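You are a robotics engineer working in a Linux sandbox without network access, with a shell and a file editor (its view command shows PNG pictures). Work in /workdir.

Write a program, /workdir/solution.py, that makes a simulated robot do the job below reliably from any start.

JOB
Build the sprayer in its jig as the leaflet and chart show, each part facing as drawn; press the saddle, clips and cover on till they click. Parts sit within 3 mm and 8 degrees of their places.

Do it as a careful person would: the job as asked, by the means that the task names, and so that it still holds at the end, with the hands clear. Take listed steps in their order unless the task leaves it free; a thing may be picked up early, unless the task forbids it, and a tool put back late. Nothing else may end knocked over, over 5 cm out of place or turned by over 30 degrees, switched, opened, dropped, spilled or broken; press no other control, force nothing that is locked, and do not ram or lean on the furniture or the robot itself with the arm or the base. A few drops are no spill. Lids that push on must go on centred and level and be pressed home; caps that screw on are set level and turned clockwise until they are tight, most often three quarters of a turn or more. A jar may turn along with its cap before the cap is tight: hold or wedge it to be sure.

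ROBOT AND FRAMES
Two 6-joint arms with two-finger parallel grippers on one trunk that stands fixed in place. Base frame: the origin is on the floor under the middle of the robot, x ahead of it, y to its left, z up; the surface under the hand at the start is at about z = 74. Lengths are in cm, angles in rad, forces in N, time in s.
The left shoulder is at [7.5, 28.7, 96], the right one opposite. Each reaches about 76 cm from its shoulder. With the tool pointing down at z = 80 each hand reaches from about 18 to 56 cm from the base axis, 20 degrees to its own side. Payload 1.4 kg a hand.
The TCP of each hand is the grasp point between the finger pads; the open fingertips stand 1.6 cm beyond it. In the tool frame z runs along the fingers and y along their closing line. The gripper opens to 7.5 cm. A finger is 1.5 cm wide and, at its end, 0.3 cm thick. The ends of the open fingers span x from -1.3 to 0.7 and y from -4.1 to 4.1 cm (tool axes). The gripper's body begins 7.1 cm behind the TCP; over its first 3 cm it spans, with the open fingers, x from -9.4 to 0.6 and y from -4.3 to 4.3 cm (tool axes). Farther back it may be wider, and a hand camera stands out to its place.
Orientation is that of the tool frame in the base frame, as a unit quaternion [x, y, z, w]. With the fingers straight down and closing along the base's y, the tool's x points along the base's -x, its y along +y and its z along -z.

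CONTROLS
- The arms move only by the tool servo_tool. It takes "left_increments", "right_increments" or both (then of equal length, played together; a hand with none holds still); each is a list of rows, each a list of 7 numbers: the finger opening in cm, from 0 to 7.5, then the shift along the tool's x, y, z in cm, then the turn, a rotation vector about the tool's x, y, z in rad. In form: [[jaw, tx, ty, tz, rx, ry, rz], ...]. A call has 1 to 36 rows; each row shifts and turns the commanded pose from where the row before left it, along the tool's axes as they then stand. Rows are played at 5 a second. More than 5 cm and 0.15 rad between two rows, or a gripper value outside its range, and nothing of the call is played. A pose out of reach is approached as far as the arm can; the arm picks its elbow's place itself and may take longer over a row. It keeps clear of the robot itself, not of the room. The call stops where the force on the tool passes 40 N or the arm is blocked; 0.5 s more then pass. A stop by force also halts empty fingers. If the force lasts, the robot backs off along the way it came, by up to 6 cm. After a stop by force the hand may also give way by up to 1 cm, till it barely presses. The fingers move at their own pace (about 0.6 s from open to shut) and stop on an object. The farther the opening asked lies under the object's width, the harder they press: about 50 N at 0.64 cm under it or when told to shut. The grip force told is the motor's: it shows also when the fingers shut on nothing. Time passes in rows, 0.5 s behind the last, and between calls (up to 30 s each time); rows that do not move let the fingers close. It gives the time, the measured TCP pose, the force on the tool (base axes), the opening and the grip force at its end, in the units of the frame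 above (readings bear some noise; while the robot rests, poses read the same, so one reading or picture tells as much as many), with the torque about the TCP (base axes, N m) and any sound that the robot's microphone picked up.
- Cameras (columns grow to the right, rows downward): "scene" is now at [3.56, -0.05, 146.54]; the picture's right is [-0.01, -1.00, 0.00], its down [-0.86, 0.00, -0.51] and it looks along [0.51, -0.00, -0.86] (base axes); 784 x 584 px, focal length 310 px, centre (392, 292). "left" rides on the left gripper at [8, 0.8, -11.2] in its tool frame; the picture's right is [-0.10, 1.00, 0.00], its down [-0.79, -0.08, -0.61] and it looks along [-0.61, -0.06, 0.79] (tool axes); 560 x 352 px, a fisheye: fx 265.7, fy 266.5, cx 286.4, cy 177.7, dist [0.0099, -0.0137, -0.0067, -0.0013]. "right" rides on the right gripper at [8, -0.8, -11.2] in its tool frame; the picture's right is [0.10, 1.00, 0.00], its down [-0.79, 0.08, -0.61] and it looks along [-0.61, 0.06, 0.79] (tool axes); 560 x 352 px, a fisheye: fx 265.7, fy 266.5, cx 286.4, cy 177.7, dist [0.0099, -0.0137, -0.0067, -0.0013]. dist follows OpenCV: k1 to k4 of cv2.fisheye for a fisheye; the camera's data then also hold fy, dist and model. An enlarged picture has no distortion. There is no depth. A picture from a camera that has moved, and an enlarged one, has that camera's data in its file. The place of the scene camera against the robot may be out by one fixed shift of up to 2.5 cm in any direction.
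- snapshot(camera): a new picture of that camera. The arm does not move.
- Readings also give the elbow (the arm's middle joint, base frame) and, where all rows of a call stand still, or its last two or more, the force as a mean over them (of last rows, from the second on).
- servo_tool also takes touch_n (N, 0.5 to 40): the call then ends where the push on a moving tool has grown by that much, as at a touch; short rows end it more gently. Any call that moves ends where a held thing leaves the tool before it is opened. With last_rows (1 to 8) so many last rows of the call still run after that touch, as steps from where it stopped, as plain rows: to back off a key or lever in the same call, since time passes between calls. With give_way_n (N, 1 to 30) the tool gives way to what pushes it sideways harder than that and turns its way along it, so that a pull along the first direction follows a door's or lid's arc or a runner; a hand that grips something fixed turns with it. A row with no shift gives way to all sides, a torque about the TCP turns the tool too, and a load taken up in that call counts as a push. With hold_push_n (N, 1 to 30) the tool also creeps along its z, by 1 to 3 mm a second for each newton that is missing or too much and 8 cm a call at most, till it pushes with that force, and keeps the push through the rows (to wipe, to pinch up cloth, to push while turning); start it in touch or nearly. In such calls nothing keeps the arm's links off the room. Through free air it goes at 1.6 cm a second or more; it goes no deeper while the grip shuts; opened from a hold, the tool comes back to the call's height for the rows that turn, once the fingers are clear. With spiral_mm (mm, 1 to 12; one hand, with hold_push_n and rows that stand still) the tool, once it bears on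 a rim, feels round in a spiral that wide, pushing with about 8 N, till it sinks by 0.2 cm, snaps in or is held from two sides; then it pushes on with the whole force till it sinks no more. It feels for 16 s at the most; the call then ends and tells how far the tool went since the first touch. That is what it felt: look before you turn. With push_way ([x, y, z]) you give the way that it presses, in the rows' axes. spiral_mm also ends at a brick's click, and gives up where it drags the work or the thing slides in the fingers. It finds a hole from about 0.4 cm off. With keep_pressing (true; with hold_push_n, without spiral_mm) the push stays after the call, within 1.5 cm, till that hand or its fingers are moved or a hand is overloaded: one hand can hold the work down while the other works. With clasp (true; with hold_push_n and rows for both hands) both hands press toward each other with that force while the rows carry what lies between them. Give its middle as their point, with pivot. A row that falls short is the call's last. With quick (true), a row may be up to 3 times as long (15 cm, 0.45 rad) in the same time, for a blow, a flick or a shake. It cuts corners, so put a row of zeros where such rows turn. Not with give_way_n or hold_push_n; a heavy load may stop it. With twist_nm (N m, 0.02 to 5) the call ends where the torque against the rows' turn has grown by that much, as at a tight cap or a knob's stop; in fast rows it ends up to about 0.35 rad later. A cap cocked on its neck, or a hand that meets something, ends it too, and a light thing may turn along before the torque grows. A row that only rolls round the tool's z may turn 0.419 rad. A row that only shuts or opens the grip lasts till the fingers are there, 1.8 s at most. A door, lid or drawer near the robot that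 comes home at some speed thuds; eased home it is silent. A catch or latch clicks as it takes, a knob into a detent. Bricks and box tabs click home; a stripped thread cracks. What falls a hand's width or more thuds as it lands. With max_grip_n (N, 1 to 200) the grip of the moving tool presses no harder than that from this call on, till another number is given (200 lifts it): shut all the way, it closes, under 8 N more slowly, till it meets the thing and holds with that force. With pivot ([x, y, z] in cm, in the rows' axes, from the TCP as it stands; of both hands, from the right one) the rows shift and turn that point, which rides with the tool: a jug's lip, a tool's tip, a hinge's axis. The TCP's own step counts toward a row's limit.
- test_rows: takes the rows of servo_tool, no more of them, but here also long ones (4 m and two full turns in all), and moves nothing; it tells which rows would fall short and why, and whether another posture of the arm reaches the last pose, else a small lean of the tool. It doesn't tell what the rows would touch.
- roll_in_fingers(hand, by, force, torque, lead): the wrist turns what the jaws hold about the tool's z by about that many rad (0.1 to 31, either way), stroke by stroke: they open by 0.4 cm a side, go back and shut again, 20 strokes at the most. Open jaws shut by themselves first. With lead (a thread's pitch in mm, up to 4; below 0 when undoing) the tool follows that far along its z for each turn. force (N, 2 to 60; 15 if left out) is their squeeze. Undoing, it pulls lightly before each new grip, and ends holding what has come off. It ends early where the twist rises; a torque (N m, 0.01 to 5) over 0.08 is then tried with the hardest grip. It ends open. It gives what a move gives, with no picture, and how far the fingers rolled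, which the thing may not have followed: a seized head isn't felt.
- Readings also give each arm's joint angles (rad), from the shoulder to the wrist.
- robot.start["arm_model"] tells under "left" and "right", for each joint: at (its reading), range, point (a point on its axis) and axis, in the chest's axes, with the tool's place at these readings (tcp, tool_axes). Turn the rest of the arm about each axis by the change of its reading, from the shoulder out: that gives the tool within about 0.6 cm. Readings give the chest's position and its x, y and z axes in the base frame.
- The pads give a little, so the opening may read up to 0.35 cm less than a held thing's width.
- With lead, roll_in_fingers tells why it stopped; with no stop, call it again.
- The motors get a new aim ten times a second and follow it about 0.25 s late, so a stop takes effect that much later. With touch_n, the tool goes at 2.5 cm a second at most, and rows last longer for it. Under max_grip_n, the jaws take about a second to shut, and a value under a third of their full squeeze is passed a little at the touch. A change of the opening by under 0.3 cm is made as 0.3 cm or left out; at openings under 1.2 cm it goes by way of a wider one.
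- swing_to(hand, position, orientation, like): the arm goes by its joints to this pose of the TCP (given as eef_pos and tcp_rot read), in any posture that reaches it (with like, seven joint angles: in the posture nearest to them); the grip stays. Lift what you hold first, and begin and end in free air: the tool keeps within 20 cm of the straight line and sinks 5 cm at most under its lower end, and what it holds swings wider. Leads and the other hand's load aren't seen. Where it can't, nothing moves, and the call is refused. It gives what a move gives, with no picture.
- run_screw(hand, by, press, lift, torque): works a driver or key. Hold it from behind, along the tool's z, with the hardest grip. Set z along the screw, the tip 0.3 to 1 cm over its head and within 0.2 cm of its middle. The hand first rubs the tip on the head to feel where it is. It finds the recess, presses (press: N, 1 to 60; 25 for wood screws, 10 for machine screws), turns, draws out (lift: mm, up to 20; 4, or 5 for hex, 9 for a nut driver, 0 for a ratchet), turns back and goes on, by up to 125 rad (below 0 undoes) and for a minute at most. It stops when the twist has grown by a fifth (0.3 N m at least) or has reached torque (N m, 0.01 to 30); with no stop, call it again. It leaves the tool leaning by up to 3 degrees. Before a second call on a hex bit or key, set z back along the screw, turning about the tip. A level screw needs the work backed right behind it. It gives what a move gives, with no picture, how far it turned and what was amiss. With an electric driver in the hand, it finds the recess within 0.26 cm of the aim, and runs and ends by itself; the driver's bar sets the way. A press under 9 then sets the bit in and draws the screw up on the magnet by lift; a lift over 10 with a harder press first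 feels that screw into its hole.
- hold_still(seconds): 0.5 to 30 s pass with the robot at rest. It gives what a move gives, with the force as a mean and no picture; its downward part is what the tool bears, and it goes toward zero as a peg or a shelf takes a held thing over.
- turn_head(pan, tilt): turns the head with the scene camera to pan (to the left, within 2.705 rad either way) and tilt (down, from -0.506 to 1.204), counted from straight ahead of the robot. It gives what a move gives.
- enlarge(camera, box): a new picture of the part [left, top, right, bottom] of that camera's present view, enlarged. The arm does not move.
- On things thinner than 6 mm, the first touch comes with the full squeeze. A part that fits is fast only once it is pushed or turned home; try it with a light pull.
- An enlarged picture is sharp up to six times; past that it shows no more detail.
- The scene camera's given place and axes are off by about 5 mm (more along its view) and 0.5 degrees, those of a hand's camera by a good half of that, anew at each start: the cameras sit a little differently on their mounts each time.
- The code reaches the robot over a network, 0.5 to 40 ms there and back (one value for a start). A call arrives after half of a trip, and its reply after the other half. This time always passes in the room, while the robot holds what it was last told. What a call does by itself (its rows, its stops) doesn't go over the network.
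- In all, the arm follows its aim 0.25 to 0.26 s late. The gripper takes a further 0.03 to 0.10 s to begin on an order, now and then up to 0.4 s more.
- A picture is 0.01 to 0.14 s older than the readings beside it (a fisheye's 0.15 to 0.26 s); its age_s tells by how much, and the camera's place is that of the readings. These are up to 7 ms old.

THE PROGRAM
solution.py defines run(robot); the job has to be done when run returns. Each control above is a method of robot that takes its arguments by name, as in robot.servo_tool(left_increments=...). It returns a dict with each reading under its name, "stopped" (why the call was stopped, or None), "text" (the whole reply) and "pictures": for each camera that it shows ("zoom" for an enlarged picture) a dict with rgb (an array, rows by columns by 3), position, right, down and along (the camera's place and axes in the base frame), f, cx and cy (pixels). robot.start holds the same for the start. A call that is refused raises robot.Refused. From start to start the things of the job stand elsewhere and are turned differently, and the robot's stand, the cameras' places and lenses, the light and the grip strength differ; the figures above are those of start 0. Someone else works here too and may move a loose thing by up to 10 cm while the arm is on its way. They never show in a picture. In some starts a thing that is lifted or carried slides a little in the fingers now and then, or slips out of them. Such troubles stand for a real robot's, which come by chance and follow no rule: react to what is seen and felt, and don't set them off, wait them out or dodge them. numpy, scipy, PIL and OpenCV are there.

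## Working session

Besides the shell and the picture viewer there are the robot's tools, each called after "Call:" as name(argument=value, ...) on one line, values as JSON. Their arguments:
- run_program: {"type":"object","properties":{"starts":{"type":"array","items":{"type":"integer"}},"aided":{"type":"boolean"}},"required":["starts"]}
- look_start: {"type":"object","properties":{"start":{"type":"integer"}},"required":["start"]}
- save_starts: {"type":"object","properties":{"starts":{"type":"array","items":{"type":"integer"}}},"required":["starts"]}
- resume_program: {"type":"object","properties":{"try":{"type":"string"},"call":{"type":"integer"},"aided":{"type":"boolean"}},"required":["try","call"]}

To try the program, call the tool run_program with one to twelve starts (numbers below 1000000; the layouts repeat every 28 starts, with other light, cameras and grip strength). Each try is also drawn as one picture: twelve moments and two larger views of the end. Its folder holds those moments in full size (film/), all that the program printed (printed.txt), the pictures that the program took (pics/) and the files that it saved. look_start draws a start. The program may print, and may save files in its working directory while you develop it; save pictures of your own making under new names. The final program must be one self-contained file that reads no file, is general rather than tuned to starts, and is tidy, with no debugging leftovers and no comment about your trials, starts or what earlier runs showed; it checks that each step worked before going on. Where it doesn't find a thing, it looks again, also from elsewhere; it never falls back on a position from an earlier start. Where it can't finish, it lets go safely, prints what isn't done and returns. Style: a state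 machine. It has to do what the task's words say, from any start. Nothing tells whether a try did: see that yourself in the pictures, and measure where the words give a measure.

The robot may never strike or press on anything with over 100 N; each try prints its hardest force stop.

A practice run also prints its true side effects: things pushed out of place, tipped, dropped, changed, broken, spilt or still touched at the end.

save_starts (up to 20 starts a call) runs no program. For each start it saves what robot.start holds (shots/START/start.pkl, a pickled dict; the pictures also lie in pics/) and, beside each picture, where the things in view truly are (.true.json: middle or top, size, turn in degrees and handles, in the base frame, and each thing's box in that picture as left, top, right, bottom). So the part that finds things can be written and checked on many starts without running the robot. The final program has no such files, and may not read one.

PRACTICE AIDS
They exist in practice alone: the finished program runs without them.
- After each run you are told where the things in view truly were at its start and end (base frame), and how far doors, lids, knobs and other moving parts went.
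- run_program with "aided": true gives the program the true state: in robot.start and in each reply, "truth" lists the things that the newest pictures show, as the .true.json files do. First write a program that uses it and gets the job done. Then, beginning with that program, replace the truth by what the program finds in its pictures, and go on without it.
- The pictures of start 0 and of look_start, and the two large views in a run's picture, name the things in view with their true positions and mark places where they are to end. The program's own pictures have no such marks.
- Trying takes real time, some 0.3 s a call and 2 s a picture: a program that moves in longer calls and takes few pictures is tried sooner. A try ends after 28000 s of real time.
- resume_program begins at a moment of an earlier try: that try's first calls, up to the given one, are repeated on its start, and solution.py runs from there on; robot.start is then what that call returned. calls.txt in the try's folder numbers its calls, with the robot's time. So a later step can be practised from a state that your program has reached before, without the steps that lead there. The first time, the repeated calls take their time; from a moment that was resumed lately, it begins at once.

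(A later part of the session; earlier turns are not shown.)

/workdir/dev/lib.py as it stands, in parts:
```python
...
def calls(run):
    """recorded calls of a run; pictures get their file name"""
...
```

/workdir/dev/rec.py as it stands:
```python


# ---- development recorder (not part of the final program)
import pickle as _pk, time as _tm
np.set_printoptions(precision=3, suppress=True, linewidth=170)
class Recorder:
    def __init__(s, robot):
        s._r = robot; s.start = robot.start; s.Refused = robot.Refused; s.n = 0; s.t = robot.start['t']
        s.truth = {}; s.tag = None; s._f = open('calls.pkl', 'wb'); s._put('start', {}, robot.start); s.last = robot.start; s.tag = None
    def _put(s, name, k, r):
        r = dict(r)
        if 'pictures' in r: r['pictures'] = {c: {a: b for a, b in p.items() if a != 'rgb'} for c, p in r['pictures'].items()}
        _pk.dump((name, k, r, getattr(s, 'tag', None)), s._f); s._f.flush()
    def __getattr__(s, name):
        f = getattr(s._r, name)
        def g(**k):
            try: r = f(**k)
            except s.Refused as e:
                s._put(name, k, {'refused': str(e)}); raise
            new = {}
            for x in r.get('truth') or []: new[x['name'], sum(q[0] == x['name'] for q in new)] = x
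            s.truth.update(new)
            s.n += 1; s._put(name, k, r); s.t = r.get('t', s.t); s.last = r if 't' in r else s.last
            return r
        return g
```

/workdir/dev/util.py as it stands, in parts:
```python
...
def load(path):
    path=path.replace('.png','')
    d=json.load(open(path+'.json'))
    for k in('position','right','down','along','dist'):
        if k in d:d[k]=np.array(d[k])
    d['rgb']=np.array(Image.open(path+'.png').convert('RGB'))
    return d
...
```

```bash
cd /workdir/dev; grep -l " block$" ../runs/0*/log.txt | head; grep -n "^BLOCK" -A2 ../src/e_models.py; sed -n '/^def note_fit/,$p' notes.py | tail -42; python3 - <<'E'
import pickle
f=open('/workdir/runs/034_start43/calls.pkl','rb');r=pickle.load(f)[2]
for x in r['truth']:
    if 'board' in x['name']: print({k:v for k,v in x.items() if 'box' not in k})
E
```

```text
../runs/021_start0/log.txt
../runs/024_start0/log.txt
../runs/024_start1/log.txt
../runs/025_start10/log.txt
../runs/025_start2/log.txt
../runs/025_start9/log.txt
../runs/027_start11/log.txt
../runs/027_start5/log.txt
../runs/027_start6/log.txt
../runs/027_start7/log.txt
128:BLOCKS = [(1, 9.426, 1, (-5.01, -1.5)), (1, 0.156, -1, (-5.01, -1.5)), (0, -9.293, -1, (3.03, 6.55)),
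129-          (0, 9.348, 1, (5.04, 8.05)), (0, 9.237, 1, (-10.28, -8.05)), (0, 2.823, -1, (-10.28, -8.05))]
130:BLOCK_THICKNESS, BLOCK_HEIGHT = 1.25, 2.82
131-
132-
    if what == 'held': d = np.r_[d[:3] @ H[:3, :3], d[3:] @ H[:3, :3]]
    if not quiet: note(job.robot.n, what, score, d[:3], (d[3:] / DEG).round(1), '' if count is None else 'n%d' % count, 's%.1f%%' % (100 * _SIZE[0]))
    with open('fits.pkl', 'ab') as f: _pk.dump((job.robot.n, what, job.part.name, A, B, score, view.T, view.f, view.centre, H, job.arm.gap, job.arm.side, _SIZE[0], job.arm.joints, job.arm.bias), f)
    _save('%05d_%s' % (job.robot.n, what), _draw(view, [(solid, B, (255, 0, 255)), (*view.others[-1], (0, 255, 255))]))
def note_bench(job, view):
    b = job.bench
    note('survey: jig', b.jig[:2, 3], 'boards', list(b.boards), 'missing', [p.name for p in b.parts if p.T is None])
    view.others = []
    _save('%05d_survey' % job.robot.n, cv2.resize(_draw(view, [(s, T, (255, 0, 255)) for s, T in b.things()]), None, fx=.6, fy=.6, interpolation=cv2.INTER_AREA))
def _desc(side, T):
    q, s = inverse(side, T)
    return '%s t%.0f az%.0f r%.0f sl%.1f' % (_fmt(T[:3, 3]), angle_between(T[:3, 2], -EZ) / DEG, math.atan2(T[1, 2], T[0, 2]) / DEG, abs(math.asin(T[2, 1])) / DEG, s)
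def note_move(job, source):
    m = job.move
    if m is None: return note('NO PLAN')
    note('LR'[m.side < 0], 'w%.1f c%.1f' % (m.width, m.cost), _desc(m.side, source @ m.grip), '->', _desc(m.side, m.target @ m.grip), m.stop + ' ROUGH' * m.rough)
def note_stop(job):
    import sys
    note('STOPPED', repr(sys.exc_info()[1])[:200], 'gap', job.arm.gap, job.arm.force)
    if not isinstance(sys.exc_info()[1], Stopped):
        import traceback; note('TRACE', traceback.format_exc()[-700:])
def _truth(job, name):
    xs = [x for k, x in job.robot.truth.items() if k[0] in name]
    return xs
def note_truth(job, final=False):
    p = job.part; sh = _truth(job, 'lower shell')
    if not sh: return
    sh = sh[0]; S = pose(rz((sh['yaw'] + 90) * DEG), sh['centre']) @ pose(at=-SHELL.solid.middle - (.1, .07, -.1))
    want = np.array(SEATS.get(p.name, (0, 0, 0))) + p.solid.middle
    if p is job.bench.shell: return note('TRUTH shell', sh['centre'], sh['yaw'], sh['tilt'])
    xs = [(apply(inv(S), x['centre']) - want, x) for x in _truth(job, p.name)]
    if xs:
        d, x = min(xs, key=lambda a: norm(a[0]))
        note('FINAL' if final else 'TRUTH', p.name, d, 'yaw %.0f tilt %d' % (x['yaw'] - sh['yaw'], x['tilt']))
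_KNOWN = ('t:', 'left', 'right', 'chest', 'head', 'stops so far', 'pictures')
def note_reply(reply):
    extra = [l for l in reply['text'].split('\n') if not l.startswith(_KNOWN)]
    if extra or reply['stopped']: note('REPLY', reply['t'], reply['stopped'], [k for k in reply if not k.startswith(_KNOWN + ('truth', 'stopped', 'text')) and k != 't'], extra)
_SIZE = [0]
def note_size(x): _SIZE[0] = x
def true_of(job, name):
    return ' '.join('%s y%.0f t%d' % (x['centre'], x['yaw'], x['tilt']) for x in job.robot.last.get('truth') or [] if name in x['name'])
{'name': 'lamp board', 'centre': [46.3, 31.5, 76.4], 'size': [0.2, 3.4, 3.2], 'yaw': -88.0, 'tilt': 0, 'foot_top_z': [74.8, 78.0]}
{'name': 'control board', 'centre': [48.3, -28.8, 76.1], 'size': [0.5, 7.0, 2.6], 'yaw': -90.0, 'tilt': 0, 'foot_top_z': [74.8, 77.4]}
{'name': 'charging board', 'centre': [50.9, -35.0, 76.1], 'size': [4.0, 0.5, 2.6], 'yaw': -90.0, 'tilt': 0, 'foot_top_z': [74.8, 77.4]}
{'name': 'kitting board', 'centre': [48.3, -33.5, 75.0], 'size': [25.0, 11.0, 2.0], 'yaw': -90.0, 'tilt': 0, 'foot_top_z': [74.0, 76.0]}
```

```bash
cd /workdir; ls; wc src/*; ls dev | head -100; cat dev/mk.sh
```

```text
dev
pics
runs
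shots
solution.py
src
start0
   125    494   3367 src/a_math.py
   126    675   5682 src/b_solid.py
   293   1954  15032 src/c_fit.py
    68    443   2981 src/d_arm.py
   368   2774  21390 src/e_models.py
   299   2002  16380 src/f_finder.py
   194   1244  10443 src/g_bench.py
   488   3467  27092 src/h_plan.py
   287   1767  15093 src/i_hand.py
   675   3904  34716 src/j_job.py
  2923  18724 152176 total
a1.py
a2.py
an.py
attic
brief.sh
d_jet.py
e1.py
e2.py
e3.py
e4.py
e5.py
e6.py
ed.py
err.py
h1.py
j1.py
j2.py
j3.py
j4.py
j5.py
j7.py
jetlib.py
jt.py
kin.py
kin0.py
lead.py
lg.sh
lib.py
m_arch.py
m_arch2.py
m_block.py
m_cal0.py
m_col.py
m_col2.py
m_cover.py
m_cream.py
m_fing.py
m_held.py
m_jet.py
m_jig.py
m_jump.py
m_parts.py
m_path.py
m_sag.py
m_shell.py
m_slid2.py
m_slid3.py
m_slide.py
m_slip.py
m_sup.py
m_trail.py
m_tries.py
mk.sh
mkx.sh
notes.py
opt.json
ov.py
ov2.py
p1.py
rec.py
src_034
sum.py
t.py
t2.py
t_16.py
t_16b.py
t_16c.py
t_72.py
t_cal.py
t_cov.py
t_face.py
t_far.py
t_find.py
t_fing.py
t_flat.py
t_ho.py
t_hue.py
t_kit.py
t_m.py
t_plan.py
t_pump.py
t_rev.py
t_seq.py
t_sight.py
t_sight2.py
t_x.py
t_x2.py
tr.py
util.py
x1.py
x2.py
x_a.py
x_p1.py
x_press.py
xlib.py
#!/bin/bash
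# dev build; usage: mk.sh '{"stop":...}'
cd /workdir
echo "${1:-{\}}" > dev/opt.json
rm -f dev/halt
( echo "import os; os.environ['OMP_NUM_THREADS']=os.environ['OPENBLAS_NUM_THREADS']='1'"; cat src/[a-z]_*.py dev/rec.py dev/notes.py ) > solution.py
python3 -c "import ast;ast.parse(open('solution.py').read())" && python3 -m pyflakes solution.py 2>/dev/null | head
```

```bash
cd /workdir; cat src/j_job.py
```

```text
# ---------------------------------------------------------------- the job

GRIP_FORCE, ARCH_FORCE, PINCH_FORCE = 30, 12, 6
SEATING_FORCE, PRESS_FORCES = 4, (17, 23, 29)
STEP = 0.45


def backed_off(tool, by, up=0.0):
    return shifted(tool, up * EZ - by * tool[:3, 2])


def grip_depth(part, grip):
    """How far the tool has to back off till its fingers are clear of the part."""
    points = apply(inv(grip), skin_points(part.solid))
    near = (np.abs(points[:, 1]) < 4.5) & (points[:, 0] < 1.0) & (points[:, 0] > finger_at(points[:, 2], 1) - 0.4)
    return TIP + 0.5 - points[near, 2].min(initial=0.0)


class Job:
    """The state machine. Each state is a method that returns the next state."""

    def __init__(self, robot):
        self.robot, self.bench = robot, Bench()
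        self.arms = {side: Arm(robot, name) for name, side in SIDES.items()}
        self.arm = self.arms[1]
        self.ready = self.inspected = self.holding = self.ending = False
        self.part, self.before = None, ()
        self.move = self.grip = self.first_grip = self.seating = None
        self.tries, self.doubts = Counter(), []

    def run(self, state):
        while state is not None:
            checkpoint(self, state)  #dev
            try:
                state = state()
            except (Stopped, self.robot.Refused, ValueError):
                note_stop(self)  #dev
                self.ending |= not self.allowed('recover', 8)
                state = self.recover if not self.ending or self.allowed('end', 4) else None
        missing = [part.name for part in self.bench.parts if not part.built]
        if missing:
            print('Not done: ' + ', '.join(missing))
        if self.doubts:
            print('Not surely in place: ' + ', '.join(dict.fromkeys(self.doubts)))
        if not missing and not self.doubts:
            print('The sprayer is built.')

    def allowed(self, what, times):
        """Counts a try at something for the present part, and tells whether it is still within its number."""
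        self.tries[self.part and self.part.name, what] += 1
        return self.tries[self.part and self.part.name, what] <= times

    def go(self, side, tool):
        """Takes an empty hand to a pose, with the other one out of its way."""
        relief = self.bench.relief()
        self.arm = self.arms[-side]
        self.arm.park(relief)
        self.arm = self.arms[side]
        self.arm.travel(tool, relief)

    def clear_hands(self):
        relief = self.bench.relief()
        for self.arm in (self.arm, self.arms[-self.arm.side]):
            self.arm.park(relief)

    def view_from_above(self, point, distance, *wishes):
        """Takes a hand's camera to where it looks freely down at a point; None if there is no such place."""
        found = plan_view(point, self.bench.relief(), distance, (self.arm.side, -self.arm.side), *wishes)
        if found:
            self.arms[found[0]].jaw = 6.0 if distance < 20 else WIDE_OPEN
            self.go(*found)
        return found

    # ------------------------------------------------------------ finding things

    def overview(self):
        """A sharp picture of the whole table, with both hands out of the way."""
        self.clear_hands()
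        wide = self.robot.snapshot(camera='scene')['pictures']['scene']
        size = np.array(wide['rgb'].shape[1::-1])
        corners = [[size / 2 + np.array([(i, j), (i + 1, j + 1)]) * size * wide['f'] / 1760 for i in range(-2, 2)]
                   for j in (-1, 0)]
        tiles = [[self.robot.enlarge(camera='scene', box=box.ravel().tolist())['pictures']['zoom'] for box in row]
                 for row in corners]
        view = View.of(dict(tiles[0][0], rgb=np.vstack([np.hstack([tile['rgb'] for tile in row]) for row in tiles])))
        view.T = View.of(wide).T
        return view

    def set_up(self):
        """Finds the jig, measures both arms against it, and finds the parts."""
        bench = self.bench
        for pan, tilt in ((0, 1.0), (0, 0.92), (0.2, 1.06), (-0.2, 1.06)):
            self.robot.turn_head(pan=pan, tilt=tilt)
            if bench.find_jig(self.overview()):
                break
        else:
            return self.finish
        calibration = Calibration(self.arms, bench)
        for arm in self.arms.values():
            arm.jaw, found = 4.0, 0
            for T in calibration.viewpoints(arm):
                if found < 7:
                    self.go(arm.side, T)
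                    found += calibration.observe(arm)
            note('cal', arm.name, found, len(calibration.finger_views))  #dev
            if found < 3:
                return self.set_up if self.allowed('set up', 1) else self.finish
        note('calibration', calibration.unknowns[:12], calibration.unknowns[12:], (calibration.misfits(calibration.unknowns) ** 2).sum(1).round())  #dev
        self.ready = True
        return self.survey

    def survey(self):
        """Finds where all loose things lie now."""
        view = self.overview()
        self.bench.survey(view)
        note_bench(self, view)  #dev
        return self.choose

    def choose(self):
        """Takes up the leaflet's next part; before the shell, those that have to be moved early."""
        bench = self.bench
        todo = [part for part in bench.parts if not part.built]
        if not todo or self.ending:
            return self.finish
        self.part, self.before = todo[0], ()
        if self.part is bench.shell:
            for i, part in enumerate(todo[1:-1], 1):
                if not part.stays and (part.T is None or must_move_early(part, bench, todo[:i])):
                    self.part, self.before = part, todo[:i]
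                    break
        if self.part.T is None:
            return self.search
        if bench.in_shell(self.part):
            return self.plan if self.part.measured else self.check
        return self.inspect if self.part.kind is COVER and not self.inspected else self.plan

    def search(self):
        """Looks over the table for a part; where that fails, at its seat, and from above with a hand's camera."""
        part, bench = self.part, self.bench
        if not self.allowed('search', 12):
            return self.finish
        self.survey()
        if part.T is None and self.seating and self.allowed('search seat', 1):
            part.T = bench.seat(part)
            return self.check
        places = [bench.jig[:3, 3] + (x, y, 0) for y in (0, 18, -18, 36, -36) for x in (8, -6, -20)]
        for place in [part.last_seen] * (part.last_seen is not None) + places:
            if part.T is not None or part.kind.large:
                break
            place = np.r_[place[:2], TABLE_Z + 2]
            if self.view_from_above(place, 27):
                bench.find_small(self.arm.look(place, 16, []), [part])
                note('scan', place, part.T is not None)  #dev
        part.stays |= part.T is None
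        return self.choose if part.T is not None or self.allowed('miss', 2) else self.finish

    def sighted(self, T, anew=True):
        """Where the hand's camera sees the loose part that should be at T; None if it isn't near.

        Anew, and where the view allows it, every way in which the part might lie there is considered.
        """
        part, arm, bench = self.part, self.arm, self.bench
        kind, others = part.kind, bench.backdrop([part])
        if kind.large:
            view = arm.look(blend(arm.T, T, 0.5)[:3, 3], 13, others)
        else:
            view = arm.look(T[:3, 3], 2 * kind.reach + 1.5, others)
        if part.measured:
            return T if self.anchor(view, T, anew) else None
        if anew and not (kind.large or kind.thin or part.confirmed) and view.T[2, 2] < -0.4:
            quality, seen = sight(kind, view, T[:3, 3], bench.ground(), 0.15, T)
        else:
            doubt, turns = 0.6 if anew else 0.2, (0.01, 0.01, 0.04) if kind.large else (0.02, 0.02, 0.04 if kind.thin else 0.1)
            info = spread((doubt, doubt, doubt / 2.5), turns)
            if kind.thin and kind.levelled(T)[1] > 0.05:
                info = spread((doubt, doubt, doubt / 2.5), 0.03 + 0.15 * np.eye(3)[1 - kind.flat_axis], T)
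            fits = [fit_pose(part.solid, T @ flip, [view], info, 0.35, search=1.6 * doubt)
                    for flip in FLIPS[:4 if anew and kind.thin else 1]]
            fit = fits[np.argmax([bias * fit.count * (fit.score - 0.35) for bias, fit in zip((1.3, 1.1, 1, 1), fits)])]
            quality, seen = fit.score - 0.2, fit.T
        note_fit(self, 'sight', view, part, T, seen, quality)  #dev
        return kind.nearest_twin(faced(kind, seen, [view]), T) if quality > 0.18 else None

    def sighted_from_above(self):
        part = self.part
        part.confirmed = False
        return self.view_from_above(part.middle(), 27 if part.kind.large else 19) and self.sighted(part.T)

    def anchor(self, view, T, first):
        """Corrects the arm's bias by where a view shows the shell, else all the work; the part in hand is at T."""
        bench, arm, part = self.bench, self.arm, self.part
        others, views = view.others, [view]
        marks = [(bench.work(), bench.jig, [others[0], others[-1]])] * 2
        if bench.shell.built and not part.kind.large:
            marks.insert(0, (SHELL.solid, bench.shell.T, [thing for thing in others if thing[0] is not SHELL.solid]))
            if first:
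                views.insert(0, arm.look(blend(T, bench.shell.T, 0.3)[:3, 3], 13, others[:-1]))
        best = (0.0, None)
        for (solid, base, around), doubt in zip(marks, (0.35, 0.35, 1.3)[-len(marks):] if first else (0.12, 0.35)):
            if best[0] < 0.5:
                for each in views:
                    each.others = around + [(part.solid, T)]
                fit = fit_pose(solid, base, views, spread(doubt, doubt / 30), 0.25, arm.T[:3, 3], 1.5 * doubt)
                note_fit(self, 'base', views[0], None, base, fit.T, fit.score, solid, count=fit.count)  #dev
                if fit.score > best[0] + 0.07:
                    best = fit.score, base @ inv(fit.T)
        view.others = others
        found = best[0] > (0.3 if part.kind is COVER else 0.37)
        if found:
            arm.correct(best[1], view)
        return found

    def inspect(self):
        """Before the cover hides it, measures how the shell has shifted and takes up again what has left its seat."""
        bench, self.inspected = self.bench, True
        if self.view_from_above(bench.shell.middle(), 27):
            view = self.arm.look(bench.shell.middle(), 15, [])
            bench.follow_shell(view)
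            for part in bench.unseated(view):
                note('UNSEATED', part.name)  #dev
                part.built = part.measured = False
        return self.choose

    # ------------------------------------------------------------ picking a part up

    def plan(self):
        """Chooses the part's next move; one that sits badly and has no better grip is taken back as it was put in."""
        part, bench = self.part, self.bench
        if not self.allowed('plan', 28):
            return self.finish
        source, move = plan_pick(part, bench, self.before)
        if part.measured and self.seating and (move is None or move.rough) and self.allowed('take back', 2):
            tool = shifted(self.seating.target @ self.seating.grip, -0.1 * EZ)
            source, move = part.T, self.seating._replace(grip=inv(part.T) @ tool, stop='aside')
        self.move = move
        note_move(self, source)  #dev
        out_of_reach = move is None or move.rough and len(part.failures) > 3
        if out_of_reach and not (part.kind.large or bench.in_shell(part)) and plan_sweep(part, bench) and self.allowed('sweep', 6):
            return self.sweep
        if move is None:
            if self.before and not self.allowed('no early plan', 1):
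                part.stays = True
                return self.choose
            if part.measured and part.kind.apart(part.T, bench.seat(part))[0] < 0.5:
                self.doubts.append(part.name)
                return self.accept
            part.lose()
            return self.search if self.allowed('no plan', 2) else self.finish
        part.T, self.grip = source, self.move.grip
        return self.approach

    def sweep(self):
        """Draws a part that no grip reaches toward an arm, with the fingertips bearing on it."""
        part, bench = self.part, self.bench
        seen = self.sighted_from_above()
        part.T, part.failures = part.T if seen is None else seen, []
        found = (seen is not None or not self.allowed('not seen', 1)) and plan_sweep(part, bench)
        if found:
            side, start, end = found
            note('sweep', _desc(side, start), _desc(side, end))  #dev
            self.arms[side].jaw = PRESS_GAP
            self.go(side, shifted(start, 1.5 * EZ))
            self.arm.settle(shifted(start, 1.0 * EZ), 0.15, 0.3)
            for goal in (shifted(start, -0.6 * EZ), shifted(end, -0.8 * EZ), shifted(end, 3 * EZ)):
                self.arm.line(goal, 0.7)
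                note('  at', (self.arm.T - goal)[:3, 3], self.arm.force, true_of(self, part.name))  #dev
        part.lose()
        return self.search

    def opening(self, tool):
        """The widest opening for which there is room round the part."""
        relief, least = self.bench.relief(), self.move.width + 2 * (0.3 if self.move.stop == 'aside' else PICK_SPARE)
        extras = [more for more in (0.25, 0.5) if relief.sunk(apply(tool, finger_cloud(least, more + 0.25)), 0.2) < 0]
        return min(WIDE_OPEN, least + 2 * max(extras, default=0))

    def approach(self):
        """Brings the open fingers round the part, sighting it twice on the way unless it is hidden and just confirmed."""
        part, depth = self.part, grip_depth(self.part, self.grip)
        arm = self.arms[self.move.side]
        arm.jaw = self.opening(part.T @ self.grip)
        self.go(arm.side, backed_off(part.T @ self.grip, depth + 2.5, 1.0))
        for last in (False, True):
            seen = self.sighted(part.T, not last)
            if seen is None and not part.confirmed:
                part.failures.append((arm.side, self.grip))
                return self.look_again
            seen = part.T if seen is None else seen
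            shift, angle = part.kind.apart(seen, part.T)
            part.T = seen
            if shift > 1.0 or angle > 0.2:
                return self.plan
            arm.reach(backed_off(seen @ self.grip, depth), 0.1 if last else 0.3, 0.35)
        arm.reach(part.T @ self.grip, 0.08, 0.1)
        miss = (arm.T - part.T @ self.grip)[:3, 3]
        note('reach', miss, arm.force, 'open', arm.jaw - self.move.width)  #dev
        if 0.15 < miss[2] < 0.55 and norm(miss[:2]) > 0.15:
            arm.relax()
            part.T = shifted(part.T, miss[2] * EZ)
            arm.reach(shifted(part.T @ self.grip, 0.1 * EZ), 0.08, 0.15)
            miss = (arm.T - part.T @ self.grip)[:3, 3]
            note('reach again', miss, arm.force)  #dev
< truncated lines 304-393 >
...), (self.move.target - seat)[2, 3]
        return float(np.clip(self.bench.relief([self.part]).sunk(fingers) + 0.1, least, planned + 0.6))

    def mouth(self):
        """How far above its place the part begins to enter it."""
        return self.part.kind.entry if self.move.stop in ('seat', 'slot') else 0.0

    def tool_for(self, offset):
        """The tool's pose that has the held part at its place, or so far from it."""
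        held = self.held()
        place = self.bench.seat(self.part) if self.move.stop == 'seat' else self.move.target
        return self.part.kind.nearest_twin(shifted(place, offset), held) @ self.grip

    def carry(self):
        """Takes the part over its next place, high enough for it to pass even if it should droop in the fingers."""
        part, arm, move = self.part, self.arm, self.move
        load = apply(inv(self.grip), skin_points(part.solid)[::3])
        droop = 0.22 * np.linalg.norm(load, axis=1).max()
        goal = shifted(move.target, (self.mouth() + 1.0 + 0.7 * droop) * EZ) @ self.grip
        if move.stop == 'table':
            goal = shifted(move.target, 1.5 * EZ) @ move.grip
        elif not reachable(arm.side, move.target @ self.grip @ LEANS[:len(LEANS) * 3 // 4]).any():
            return self.lay_aside
        self.inspected = False
        arm.travel(goal, self.bench.relief([part]), load, 2.0 + droop)
        return self.put_down if move.stop == 'table' else self.align

    def lay_aside(self):
        """Plans to put the held part down, so that it can be taken better."""
        part, arm = self.part, self.arm
        part.failures.append((arm.side, self.move.grip))
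        arm.line(shifted(arm.T, 3 * EZ))
        in_hand, move = plan_put_down(part, self.bench, arm.side, self.grip)
        if move is None or not self.allowed('lay aside', 4):
            move = self.move._replace(target=part.T, grip=self.grip, stop='slot' if part.kind.thin else 'table')
        else:
            self.grip = self.first_grip = inv(in_hand)
        self.move = move
        note_move(self, self.held())  #dev
        return self.carry

    def align(self):
        """Brings the part just over the mouth of its place."""
        part, arm, anchored = self.part, self.arm, False
        for looks in range(4):
            view = self.look_at_load()
            if not self.measure_grip(view, 0.3) and not looks and self.allowed('unseen', 1):
                return self.lay_aside
            anchored |= self.anchor(view, self.held(), not anchored)
            goal = arm.attainable(self.tool_for((0.35 + max(self.mouth(), self.rise())) * EZ))
            error = twist_between(arm.T, goal, self.held()[:3, 3])
            note('align', error[:3], error[3:] / DEG)  #dev
            if looks > 1 and error[2] < -0.7 and self.allowed('held up', 2):
                arm.relax()
                return self.lay_aside
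            arm.settle(goal, 0.05, 0.3)
            if norm(error[:2]) < 0.15 and abs(error[2]) < 0.5 and norm(error[3:]) * part.kind.reach < 0.25:
                break
        return self.lay_aside if not anchored and self.move.stop == 'seat' and self.allowed('adrift', 1) else self.insert

    def lower(self, aside, rise):
        """Lowers the part in short steps, and tells how far above its place it stays.

        It is steered on the way till its place guides it; from there on it goes straight down.
        """
        arm, closing = self.arm, self.part.kind is COVER
        goal, guided = self.tool_for(aside + rise * EZ), self.mouth() - (0.3 if closing else 0.65) - rise
        left, stalls = (arm.T - goal)[2, 3], 0
        while left > 0.07 and stalls < 2:
            step = STEP if left > guided else left
            over = goal if left > guided else shifted(arm.T, -left * EZ)
            arm.line(shifted(over, max(left - step, -0.1) * EZ), 0.2 if closing else 0.5)
            if (arm.T - goal)[2, 3] > max(guided, 0.07):
                arm.steer(goal, 0.09)
            stalls += left - (arm.T - goal)[2, 3] < 0.3 * min(step, left)
            left = (arm.T - goal)[2, 3]
            note('  step', (arm.T - goal)[:3, 3], arm.force)  #dev
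        for _ in range(2):
            if (arm.T - goal)[2, 3] > 0.25 and arm.force[2] < 4:
                arm.push(-1.5 * EZ, arm.T[:3, 3])
                note('  push', (arm.T - goal)[:3, 3], arm.force)  #dev
        view = self.look_at_load()
        self.measure_grip(view, 0.3)
        self.anchor(view, self.held(), False)
        note('inserted rise', rise, (arm.T - self.tool_for(np.zeros(3)))[:3, 3])  #dev
        return (arm.T - self.tool_for(np.zeros(3)))[2, 3]

    def insert(self):
        """Puts the part in; where it catches, it is tried a little aside, mostly along the camera's sight."""
        arm, kind, rise = self.arm, self.part.kind, self.rise()
        ahead = unit((self.held() - arm.camera())[:3, 3] * (1, 1, 0))
        deep_enough = max(rise + (0.2 if kind in ARCHES else 0.27), 0 if kind.large else self.mouth() - 0.65, 0.6 * (not self.mouth()))
        offsets = [(0, 0), (0.22, 0), (-0.22, 0), (0, 0.16), (0, -0.16), (0.45, 0), (-0.45, 0)]
        if kind.thin and self.move.width < 1:
            offsets = [(0, 0), (-0.25, 0), (0.25, 0), (-0.5, 0), (0.5, 0), (0, 0.16), (0, -0.16), (-0.75, 0), (0.75, 0)]
        for along, across in offsets:
            aside = along * ahead + across * np.cross(EZ, ahead)
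            if along or across:
                arm.relax()
                arm.line(shifted(arm.T, 0.4 * EZ), 0.6)
                arm.settle(self.tool_for(aside + (0.35 + max(self.mouth(), rise)) * EZ), 0.05, 0.3)
            if self.lower(aside, rise) < deep_enough:
                return self.release
        arm.relax()
        return self.lay_aside if self.allowed('caught', 2) else self.release

    def put_down(self):
        """Sets the part on a level spot."""
        part, arm, target = self.part, self.arm, self.move.target
        self.measure_grip(self.look_at_load(), 0.3)
        tool = target @ self.move.grip
        T = part.kind.nearest_twin(tool @ inv(self.grip), target)
        level = part.kind.levelled(T)[0] if part.kind.levelled(target)[1] < 0.05 else T
        floor = apply(target, part.solid.corners)[:, 2].min()
        goal = part.kind.lying(level[:3, :3], (*level[:2, 3], floor)) @ inv(T) @ tool
        goal = goal if reachable(arm.side, goal) else tool
        arm.reach(shifted(goal, 0.5 * EZ), 0.3, 0.3)
        arm.line(shifted(goal, -0.2 * EZ), 0.5)
        note('down', twist_between(arm.T, goal, goal[:3, 3]), arm.force)  #dev
        return self.release

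    def release(self):
        """Opens the fingers as far as there is room, and backs off along them."""
        part, arm, width = self.part, self.arm, self.move.width
        part.T, tool, relief = self.held(), arm.T, self.bench.relief([part])
        spares = [spare for spare in (0.3, PICK_SPARE) if relief.sunk(apply(tool, finger_cloud(width, spare + 0.15))) < 0]
        arm.relax()
        self.holding = False
        self.seating = self.move._replace(grip=self.grip, target=part.T) if self.move.stop == 'seat' else None
        arm.set_jaw(width + 2 * max(spares, default=RELEASE_SPARE))
        note('released', arm.gap, (arm.T - tool)[:3, 3])  #dev
        depth = grip_depth(part, self.grip)
        arm.line(backed_off(tool, depth), 0.8)
        arm.line(backed_off(tool, depth + 1.5, 1.0))
        note_truth(self)  #dev
        return self.check if self.move.stop == 'seat' else self.relocate

    # ------------------------------------------------------------ checking, mending and pressing

    def look_at_part(self):
        """A view of the part in work, made true by the shell or the jig; none if they aren't seen."""
        part, arm = self.part, self.arm
        view = arm.look(blend(arm.T, part.T, 0.7 if part.kind.large else 1)[:3, 3],
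                        14 if part.kind.large else max(4.5, part.kind.reach + 2), self.bench.backdrop([part]))
        return [view] if self.anchor(view, part.T, True) else []

    def fit_in_shell(self, views):
        """The pose of the part in work that fits these views best; if it isn't at its seat, it may be turned."""
        part = self.part
        seat = part.kind.nearest_twin(self.bench.rest(part), part.T)
        starts = [(part.T, 0.6)] + [(seat, 0)] * (part.kind.apart(part.T, seat)[0] < 3)
        fits = [fit_pose(part.solid, T, views, spread(0.3, 0.12), 0.3, search=search) for T, search in starts]
        if max(fit.score for fit in fits) < 0.55 and not part.kind.large:
            T = starts[-1][0]
            fits += [fit_pose(part.solid, moved(T, np.r_[0, 0, 0.2, angle * axis], T[:3, 3]), views, spread(0.5, 0.2), 0.45, search=0.7)
                     for axis in T[:3, :3].T for angle in (-0.6, -0.3, 0.3, 0.6)]
        fit = max(fits, key=lambda fit: fit.score)
        return fit._replace(T=faced(part.kind, fit.T, views))

    def check(self):
        """Measures from two or three sides how the part lies in its seat."""
        part, bench, kind = self.part, self.bench, self.part.kind
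        if not self.allowed('check', 14):
            return self.finish
        near_hand = norm((self.arm.T - part.T)[:3, 3]) < (16 if kind.large else 9)
        views, fit = self.look_at_part() if near_hand else [], None
        for looks in range(3):
            rays = [unit(part.T[:3, 3] - view.T[:3, 3]) for view in views]
            facing = part.T[:3, kind.flat_axis] * kind.thin
            if self.view_from_above(part.middle(), 27 if kind.large else 19, rays, facing):
                views = self.look_at_part() + views
            if len(views) < 2:
                continue
            fit = self.fit_in_shell(views)
            shift, angle = map(norm, bench.astray(part, fit.T))
            for k, view in enumerate(views): note_fit(self, 'placed%d' % k, view, part, kind.nearest_twin(bench.seat(part), fit.T), fit.T, fit.score, count=fit.count, quiet=k)  #dev
            note('CHECK', part.name, shift, angle / DEG)  #dev
            leeway = 1.6 if part.clicked else 1.45 if self.tries[part.name, 'check'] > 4 else 1.0 if len(views) < 3 else 1.3
            if fit.score > 0.42 and shift < 0.2 * leeway and angle < 5.5 * DEG * leeway ** 0.7:
                part.T = fit.T
                return self.press if kind.snaps and not part.clicked and self.allowed('press', 3) else self.accept
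            if len(views) > 2 or fit.score > 0.5 and kind.snaps and not part.clicked:
                break
        if fit is None or fit.score < 0.35:
            bench.dismiss(part)
            return self.search
        part.T, part.measured = fit.T, True
        return self.mend

    def mend(self):
        """Chooses how to set right a part that doesn't sit well: by a pinch, a press, or a new grip."""
        part, (shift, rot) = self.part, self.bench.astray(self.part, self.part.T)
        if part.clicked and not part.kind.large:
            self.doubts.append(part.name)
            return self.accept
        if norm(shift[:2]) < 0.45 and norm(rot) < 30 * DEG:
            turned = part.kind is JET and abs(rot[2]) > 0.6 * norm(rot)
            if part.kind is JET and self.seating and (turned or part.presses) and self.allowed('pinch', 3):
                return self.pinch
            if (part.kind.snaps or part.kind is JET and not turned) and norm(rot) < 20 * DEG and self.allowed('press', 3):
                return self.press
        return self.plan

    def pinch(self):
        """Squares the part by shutting the fingers lightly where they let go of it."""
        self.move, self.grip = self.seating, self.seating.grip
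        part, tool, arm = self.part, self.move.target @ self.grip, self.arms[self.move.side]
        depth, arm.jaw = grip_depth(part, self.grip), self.move.width + 2 * PICK_SPARE
        self.go(arm.side, backed_off(tool, depth + 1.5, 1.0))
        self.look_at_part()
        arm.reach(backed_off(tool, depth), 0.2, 0.3)
        arm.reach(tool, 0.08, 0.15)
        arm.set_jaw(0, PINCH_FORCE)
        note('pinch', arm.gap)  #dev
        return self.release

    def press(self):
        """Presses the part down with the fingertips: one that snaps till it clicks, any other lightly."""
        part, bench, kind = self.part, self.bench, self.part.kind
        T = kind.nearest_twin(part.T, bench.seat(part))
        for spot in kind.press_at:
            point = apply(T, spot)
            across = T[:3, kind.flat_axis] * (kind in ARCHES)
            found = not part.clicked and plan_press(point, bench.relief(), across, part.presses)
            if not found:
                continue
            part.presses.append(found)
            side, tool = found
            arm = self.arms[side]
            arm.jaw = PRESS_GAP
            self.go(side, shifted(tool, 2 * EZ))
            note('press', arm.name, _desc(side, tool))  #dev
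            self.look_at_part()
            for force in PRESS_FORCES if kind.snaps else [SEATING_FORCE]:
                if not part.clicked:
                    arm.reach(shifted(tool, 0.5 * EZ), 0.06, 0.2)
                    arm.line(shifted(tool, -0.1 * EZ), 0.5)
                    note('touch', (arm.T - tool)[:3, 3], arm.force)  #dev
                    part.clicked = arm.press(point, force) and kind.snaps
                    arm.line(shifted(tool, 2 * EZ))
                    note_truth(self)  #dev
        self.arm.set_jaw(4.0)
        return self.check

    def accept(self):
        part, bench = self.part, self.bench
        part.T, part.built = part.T if part is bench.shell else bench.rest(part), True
        if part.kind.snaps and not part.clicked:
            self.doubts.append(part.name)
        self.seating = None
        note_truth(self, True)  #dev
        return self.choose

    # ------------------------------------------------------------ troubles and the end

    def recover(self):
        """After a move that was stopped: lifts the hand, and goes on with its load or looks for the part."""
        part, arm, bench = self.part, self.arm, self.bench
        arm.resume()
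        if self.holding and self.gripping():
            arm.line(shifted(arm.T, 1.5 * EZ))
            return self.carry if self.allowed('carry on', 1) and not self.ending else self.lay_aside
        if self.holding:
            T, self.holding = self.held(), False
            part.T = shifted(T, bench.relief([part]).sunk(apply(T, part.solid.corners)) * EZ)
        arm.line(backed_off(arm.T, 2.0, 2.0))
        if not self.ready:
            return self.finish if self.ending else self.set_up
        if part is not None and part.T is not None and not part.built:
            part.measured = False
            if not bench.in_shell(part):
                part.lose()
        return self.choose

    def finish(self):
        self.clear_hands()


def run(robot):
    robot = Recorder(robot)  #dev
    if resumed(robot): return  #dev
    job = Job(robot)
    job.run(job.set_up)
```

```bash
cd /workdir; sed -n 300,398p src/j_job.py
```

```text
            part.T = shifted(part.T, miss[2] * EZ)
            arm.reach(shifted(part.T @ self.grip, 0.1 * EZ), 0.08, 0.15)
            miss = (arm.T - part.T @ self.grip)[:3, 3]
            note('reach again', miss, arm.force)  #dev
        return self.grasp if norm(miss) < 0.45 else self.let_go

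    def look_again(self):
        """Looks down at a part that wasn't recognised; if it isn't there, it is searched for."""
        part = self.part
        seen = self.sighted_from_above()
        if seen is None:
            self.bench.dismiss(part)
            return self.search
        part.T, part.confirmed = seen, not part.measured
        return self.plan

    def gripping(self):
        least = 0 if self.move.rough else self.move.width - (0.5 if self.part.kind.snaps else 0.33)
        return max(least, 0.015) < self.arm.gap < self.move.width + 0.1

    def grasp(self):
        part, arm, planned = self.part, self.arm, inv(self.grip)
        off = twist_between(planned, inv(arm.T) @ part.T, np.zeros(3))
        self.grip = self.first_grip = inv(moved(planned, off * (1, 0, 1, 0, 1, 0), np.zeros(3)))
        arm.set_jaw(0, ARCH_FORCE if part.kind in ARCHES else GRIP_FORCE)
        note('gap', arm.gap, self.move.width, 'F', arm.force)  #dev
        if not self.gripping():
            return self.let_go
        self.holding = True
        part.measured = part.confirmed = part.clicked = False
        arm.line(shifted(arm.T, 2.5 * EZ))
        if self.measure_grip(self.look_at_load(), 0.6, not part.kind.thin) or self.move.rough:
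            askew = part.kind.apart(inv(self.grip), planned)[1] > 0.2 and not part.kind.large
            unready = askew or part.kind is COVER and not self.inspected
            return self.lay_aside if self.move.stop == 'aside' or unready and self.move.stop == 'seat' else self.carry
        arm.line(shifted(arm.T, -2.2 * EZ))
        return self.let_go

    def let_go(self):
        """Gives up a grip; the part is then sighted anew."""
        arm, tool = self.arm, self.arm.T
        self.holding = False
        self.part.failures.append((arm.side, self.move.grip))
        arm.relax()
        arm.set_jaw(max(arm.gap, self.move.width) + 2 * PICK_SPARE)
        arm.line(backed_off(tool, grip_depth(self.part, self.grip) + 1.5, 1.0))
        return self.relocate

    def relocate(self):
        part = self.part
        part.measured = part.confirmed = False
        if not self.bench.in_shell(part):
            seen = self.sighted(part.T)
            if seen is None:
                part.lose()
            part.T = seen
        return self.survey if part is self.bench.shell and self.tries[part.name, 'caught'] else self.choose

    def held(self):
        return self.arm.T @ inv(self.grip)

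    def look_at_load(self):
        part, arm = self.part, self.arm
        middle = blend(arm.T, self.held(), 0.5 if part.kind.large else 1)[:3, 3]
        return arm.look(middle, 13 if part.kind.large else max(4.5, part.kind.reach + 1.5), self.bench.backdrop([part]))

    def measure_grip(self, view, search, may_turn=False):
        """Measures how the part lies in the fingers, where it may have slid, and tells whether it is seen there."""
        part, arm, T = self.part, self.arm, self.held()
        tcp, square, pitch = arm.T[:3, 3], *((0.03, 0.1) if part.kind.large else (0.01, 0.015))
        info = spread(0.3, 0.2) if self.move.rough else spread((0.12, 0.03, 0.12), (square, pitch, square), arm.T)
        fit = fit_pose(part.solid, T, [view], info, 0.3, tcp, search, arm.T @ inv(self.first_grip))
        if fit.score < (0.45 if may_turn else 0.3):
            info = spread((0.4, 0.03, 0.4), (square, 0.15 if may_turn else pitch, square), arm.T)
            angles = (0, -0.25, 0.25, -0.5, 0.5) if may_turn else (0,)
            starts = [moved(T, np.r_[0, 0, 0, angle * arm.T[:3, 1]], tcp) for angle in angles]
            slid = max((fit_pose(part.solid, start, [view], info, 0.35, tcp, 1.2) for start in starts), key=lambda fit: fit.score)
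            if slid.score > max(0.45, fit.score + 0.17) and slid.count > 0.7 * fit.count:
                note('SLID', fit.score, slid.score)  #dev
                fit, self.first_grip = slid, inv(slid.T) @ arm.T
        note_fit(self, 'held', view, part, T, fit.T, fit.score, count=fit.count)  #dev
        if fit.score > 0.3:
            self.grip = inv(fit.T) @ arm.T
        return fit.score > 0.16

    # ------------------------------------------------------------ putting it in

    def rise(self):
        """How far above its seat the part is to be let go, so that neither it nor the fingers bear on anything."""
        if self.move.stop != 'seat':
            return 0.0
        seat = self.part.kind.nearest_twin(self.bench.seat(self.part), self.move.target)
        fingers = apply(seat @ self.grip, finger_cloud(self.move.width, 0.1))
        least, planned = 0.25 * self.part.kind.snaps + 0.15 * (self.part.kind is COVER), (self.move.target - seat)[2, 3]
        return float(np.clip(self.bench.relief([self.part]).sunk(fingers) + 0.1, least, planned + 0.6))

    def mouth(self):
        """How far above its place the part begins to enter it."""
        return self.part.kind.entry if self.move.stop in ('seat', 'slot') else 0.0
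```

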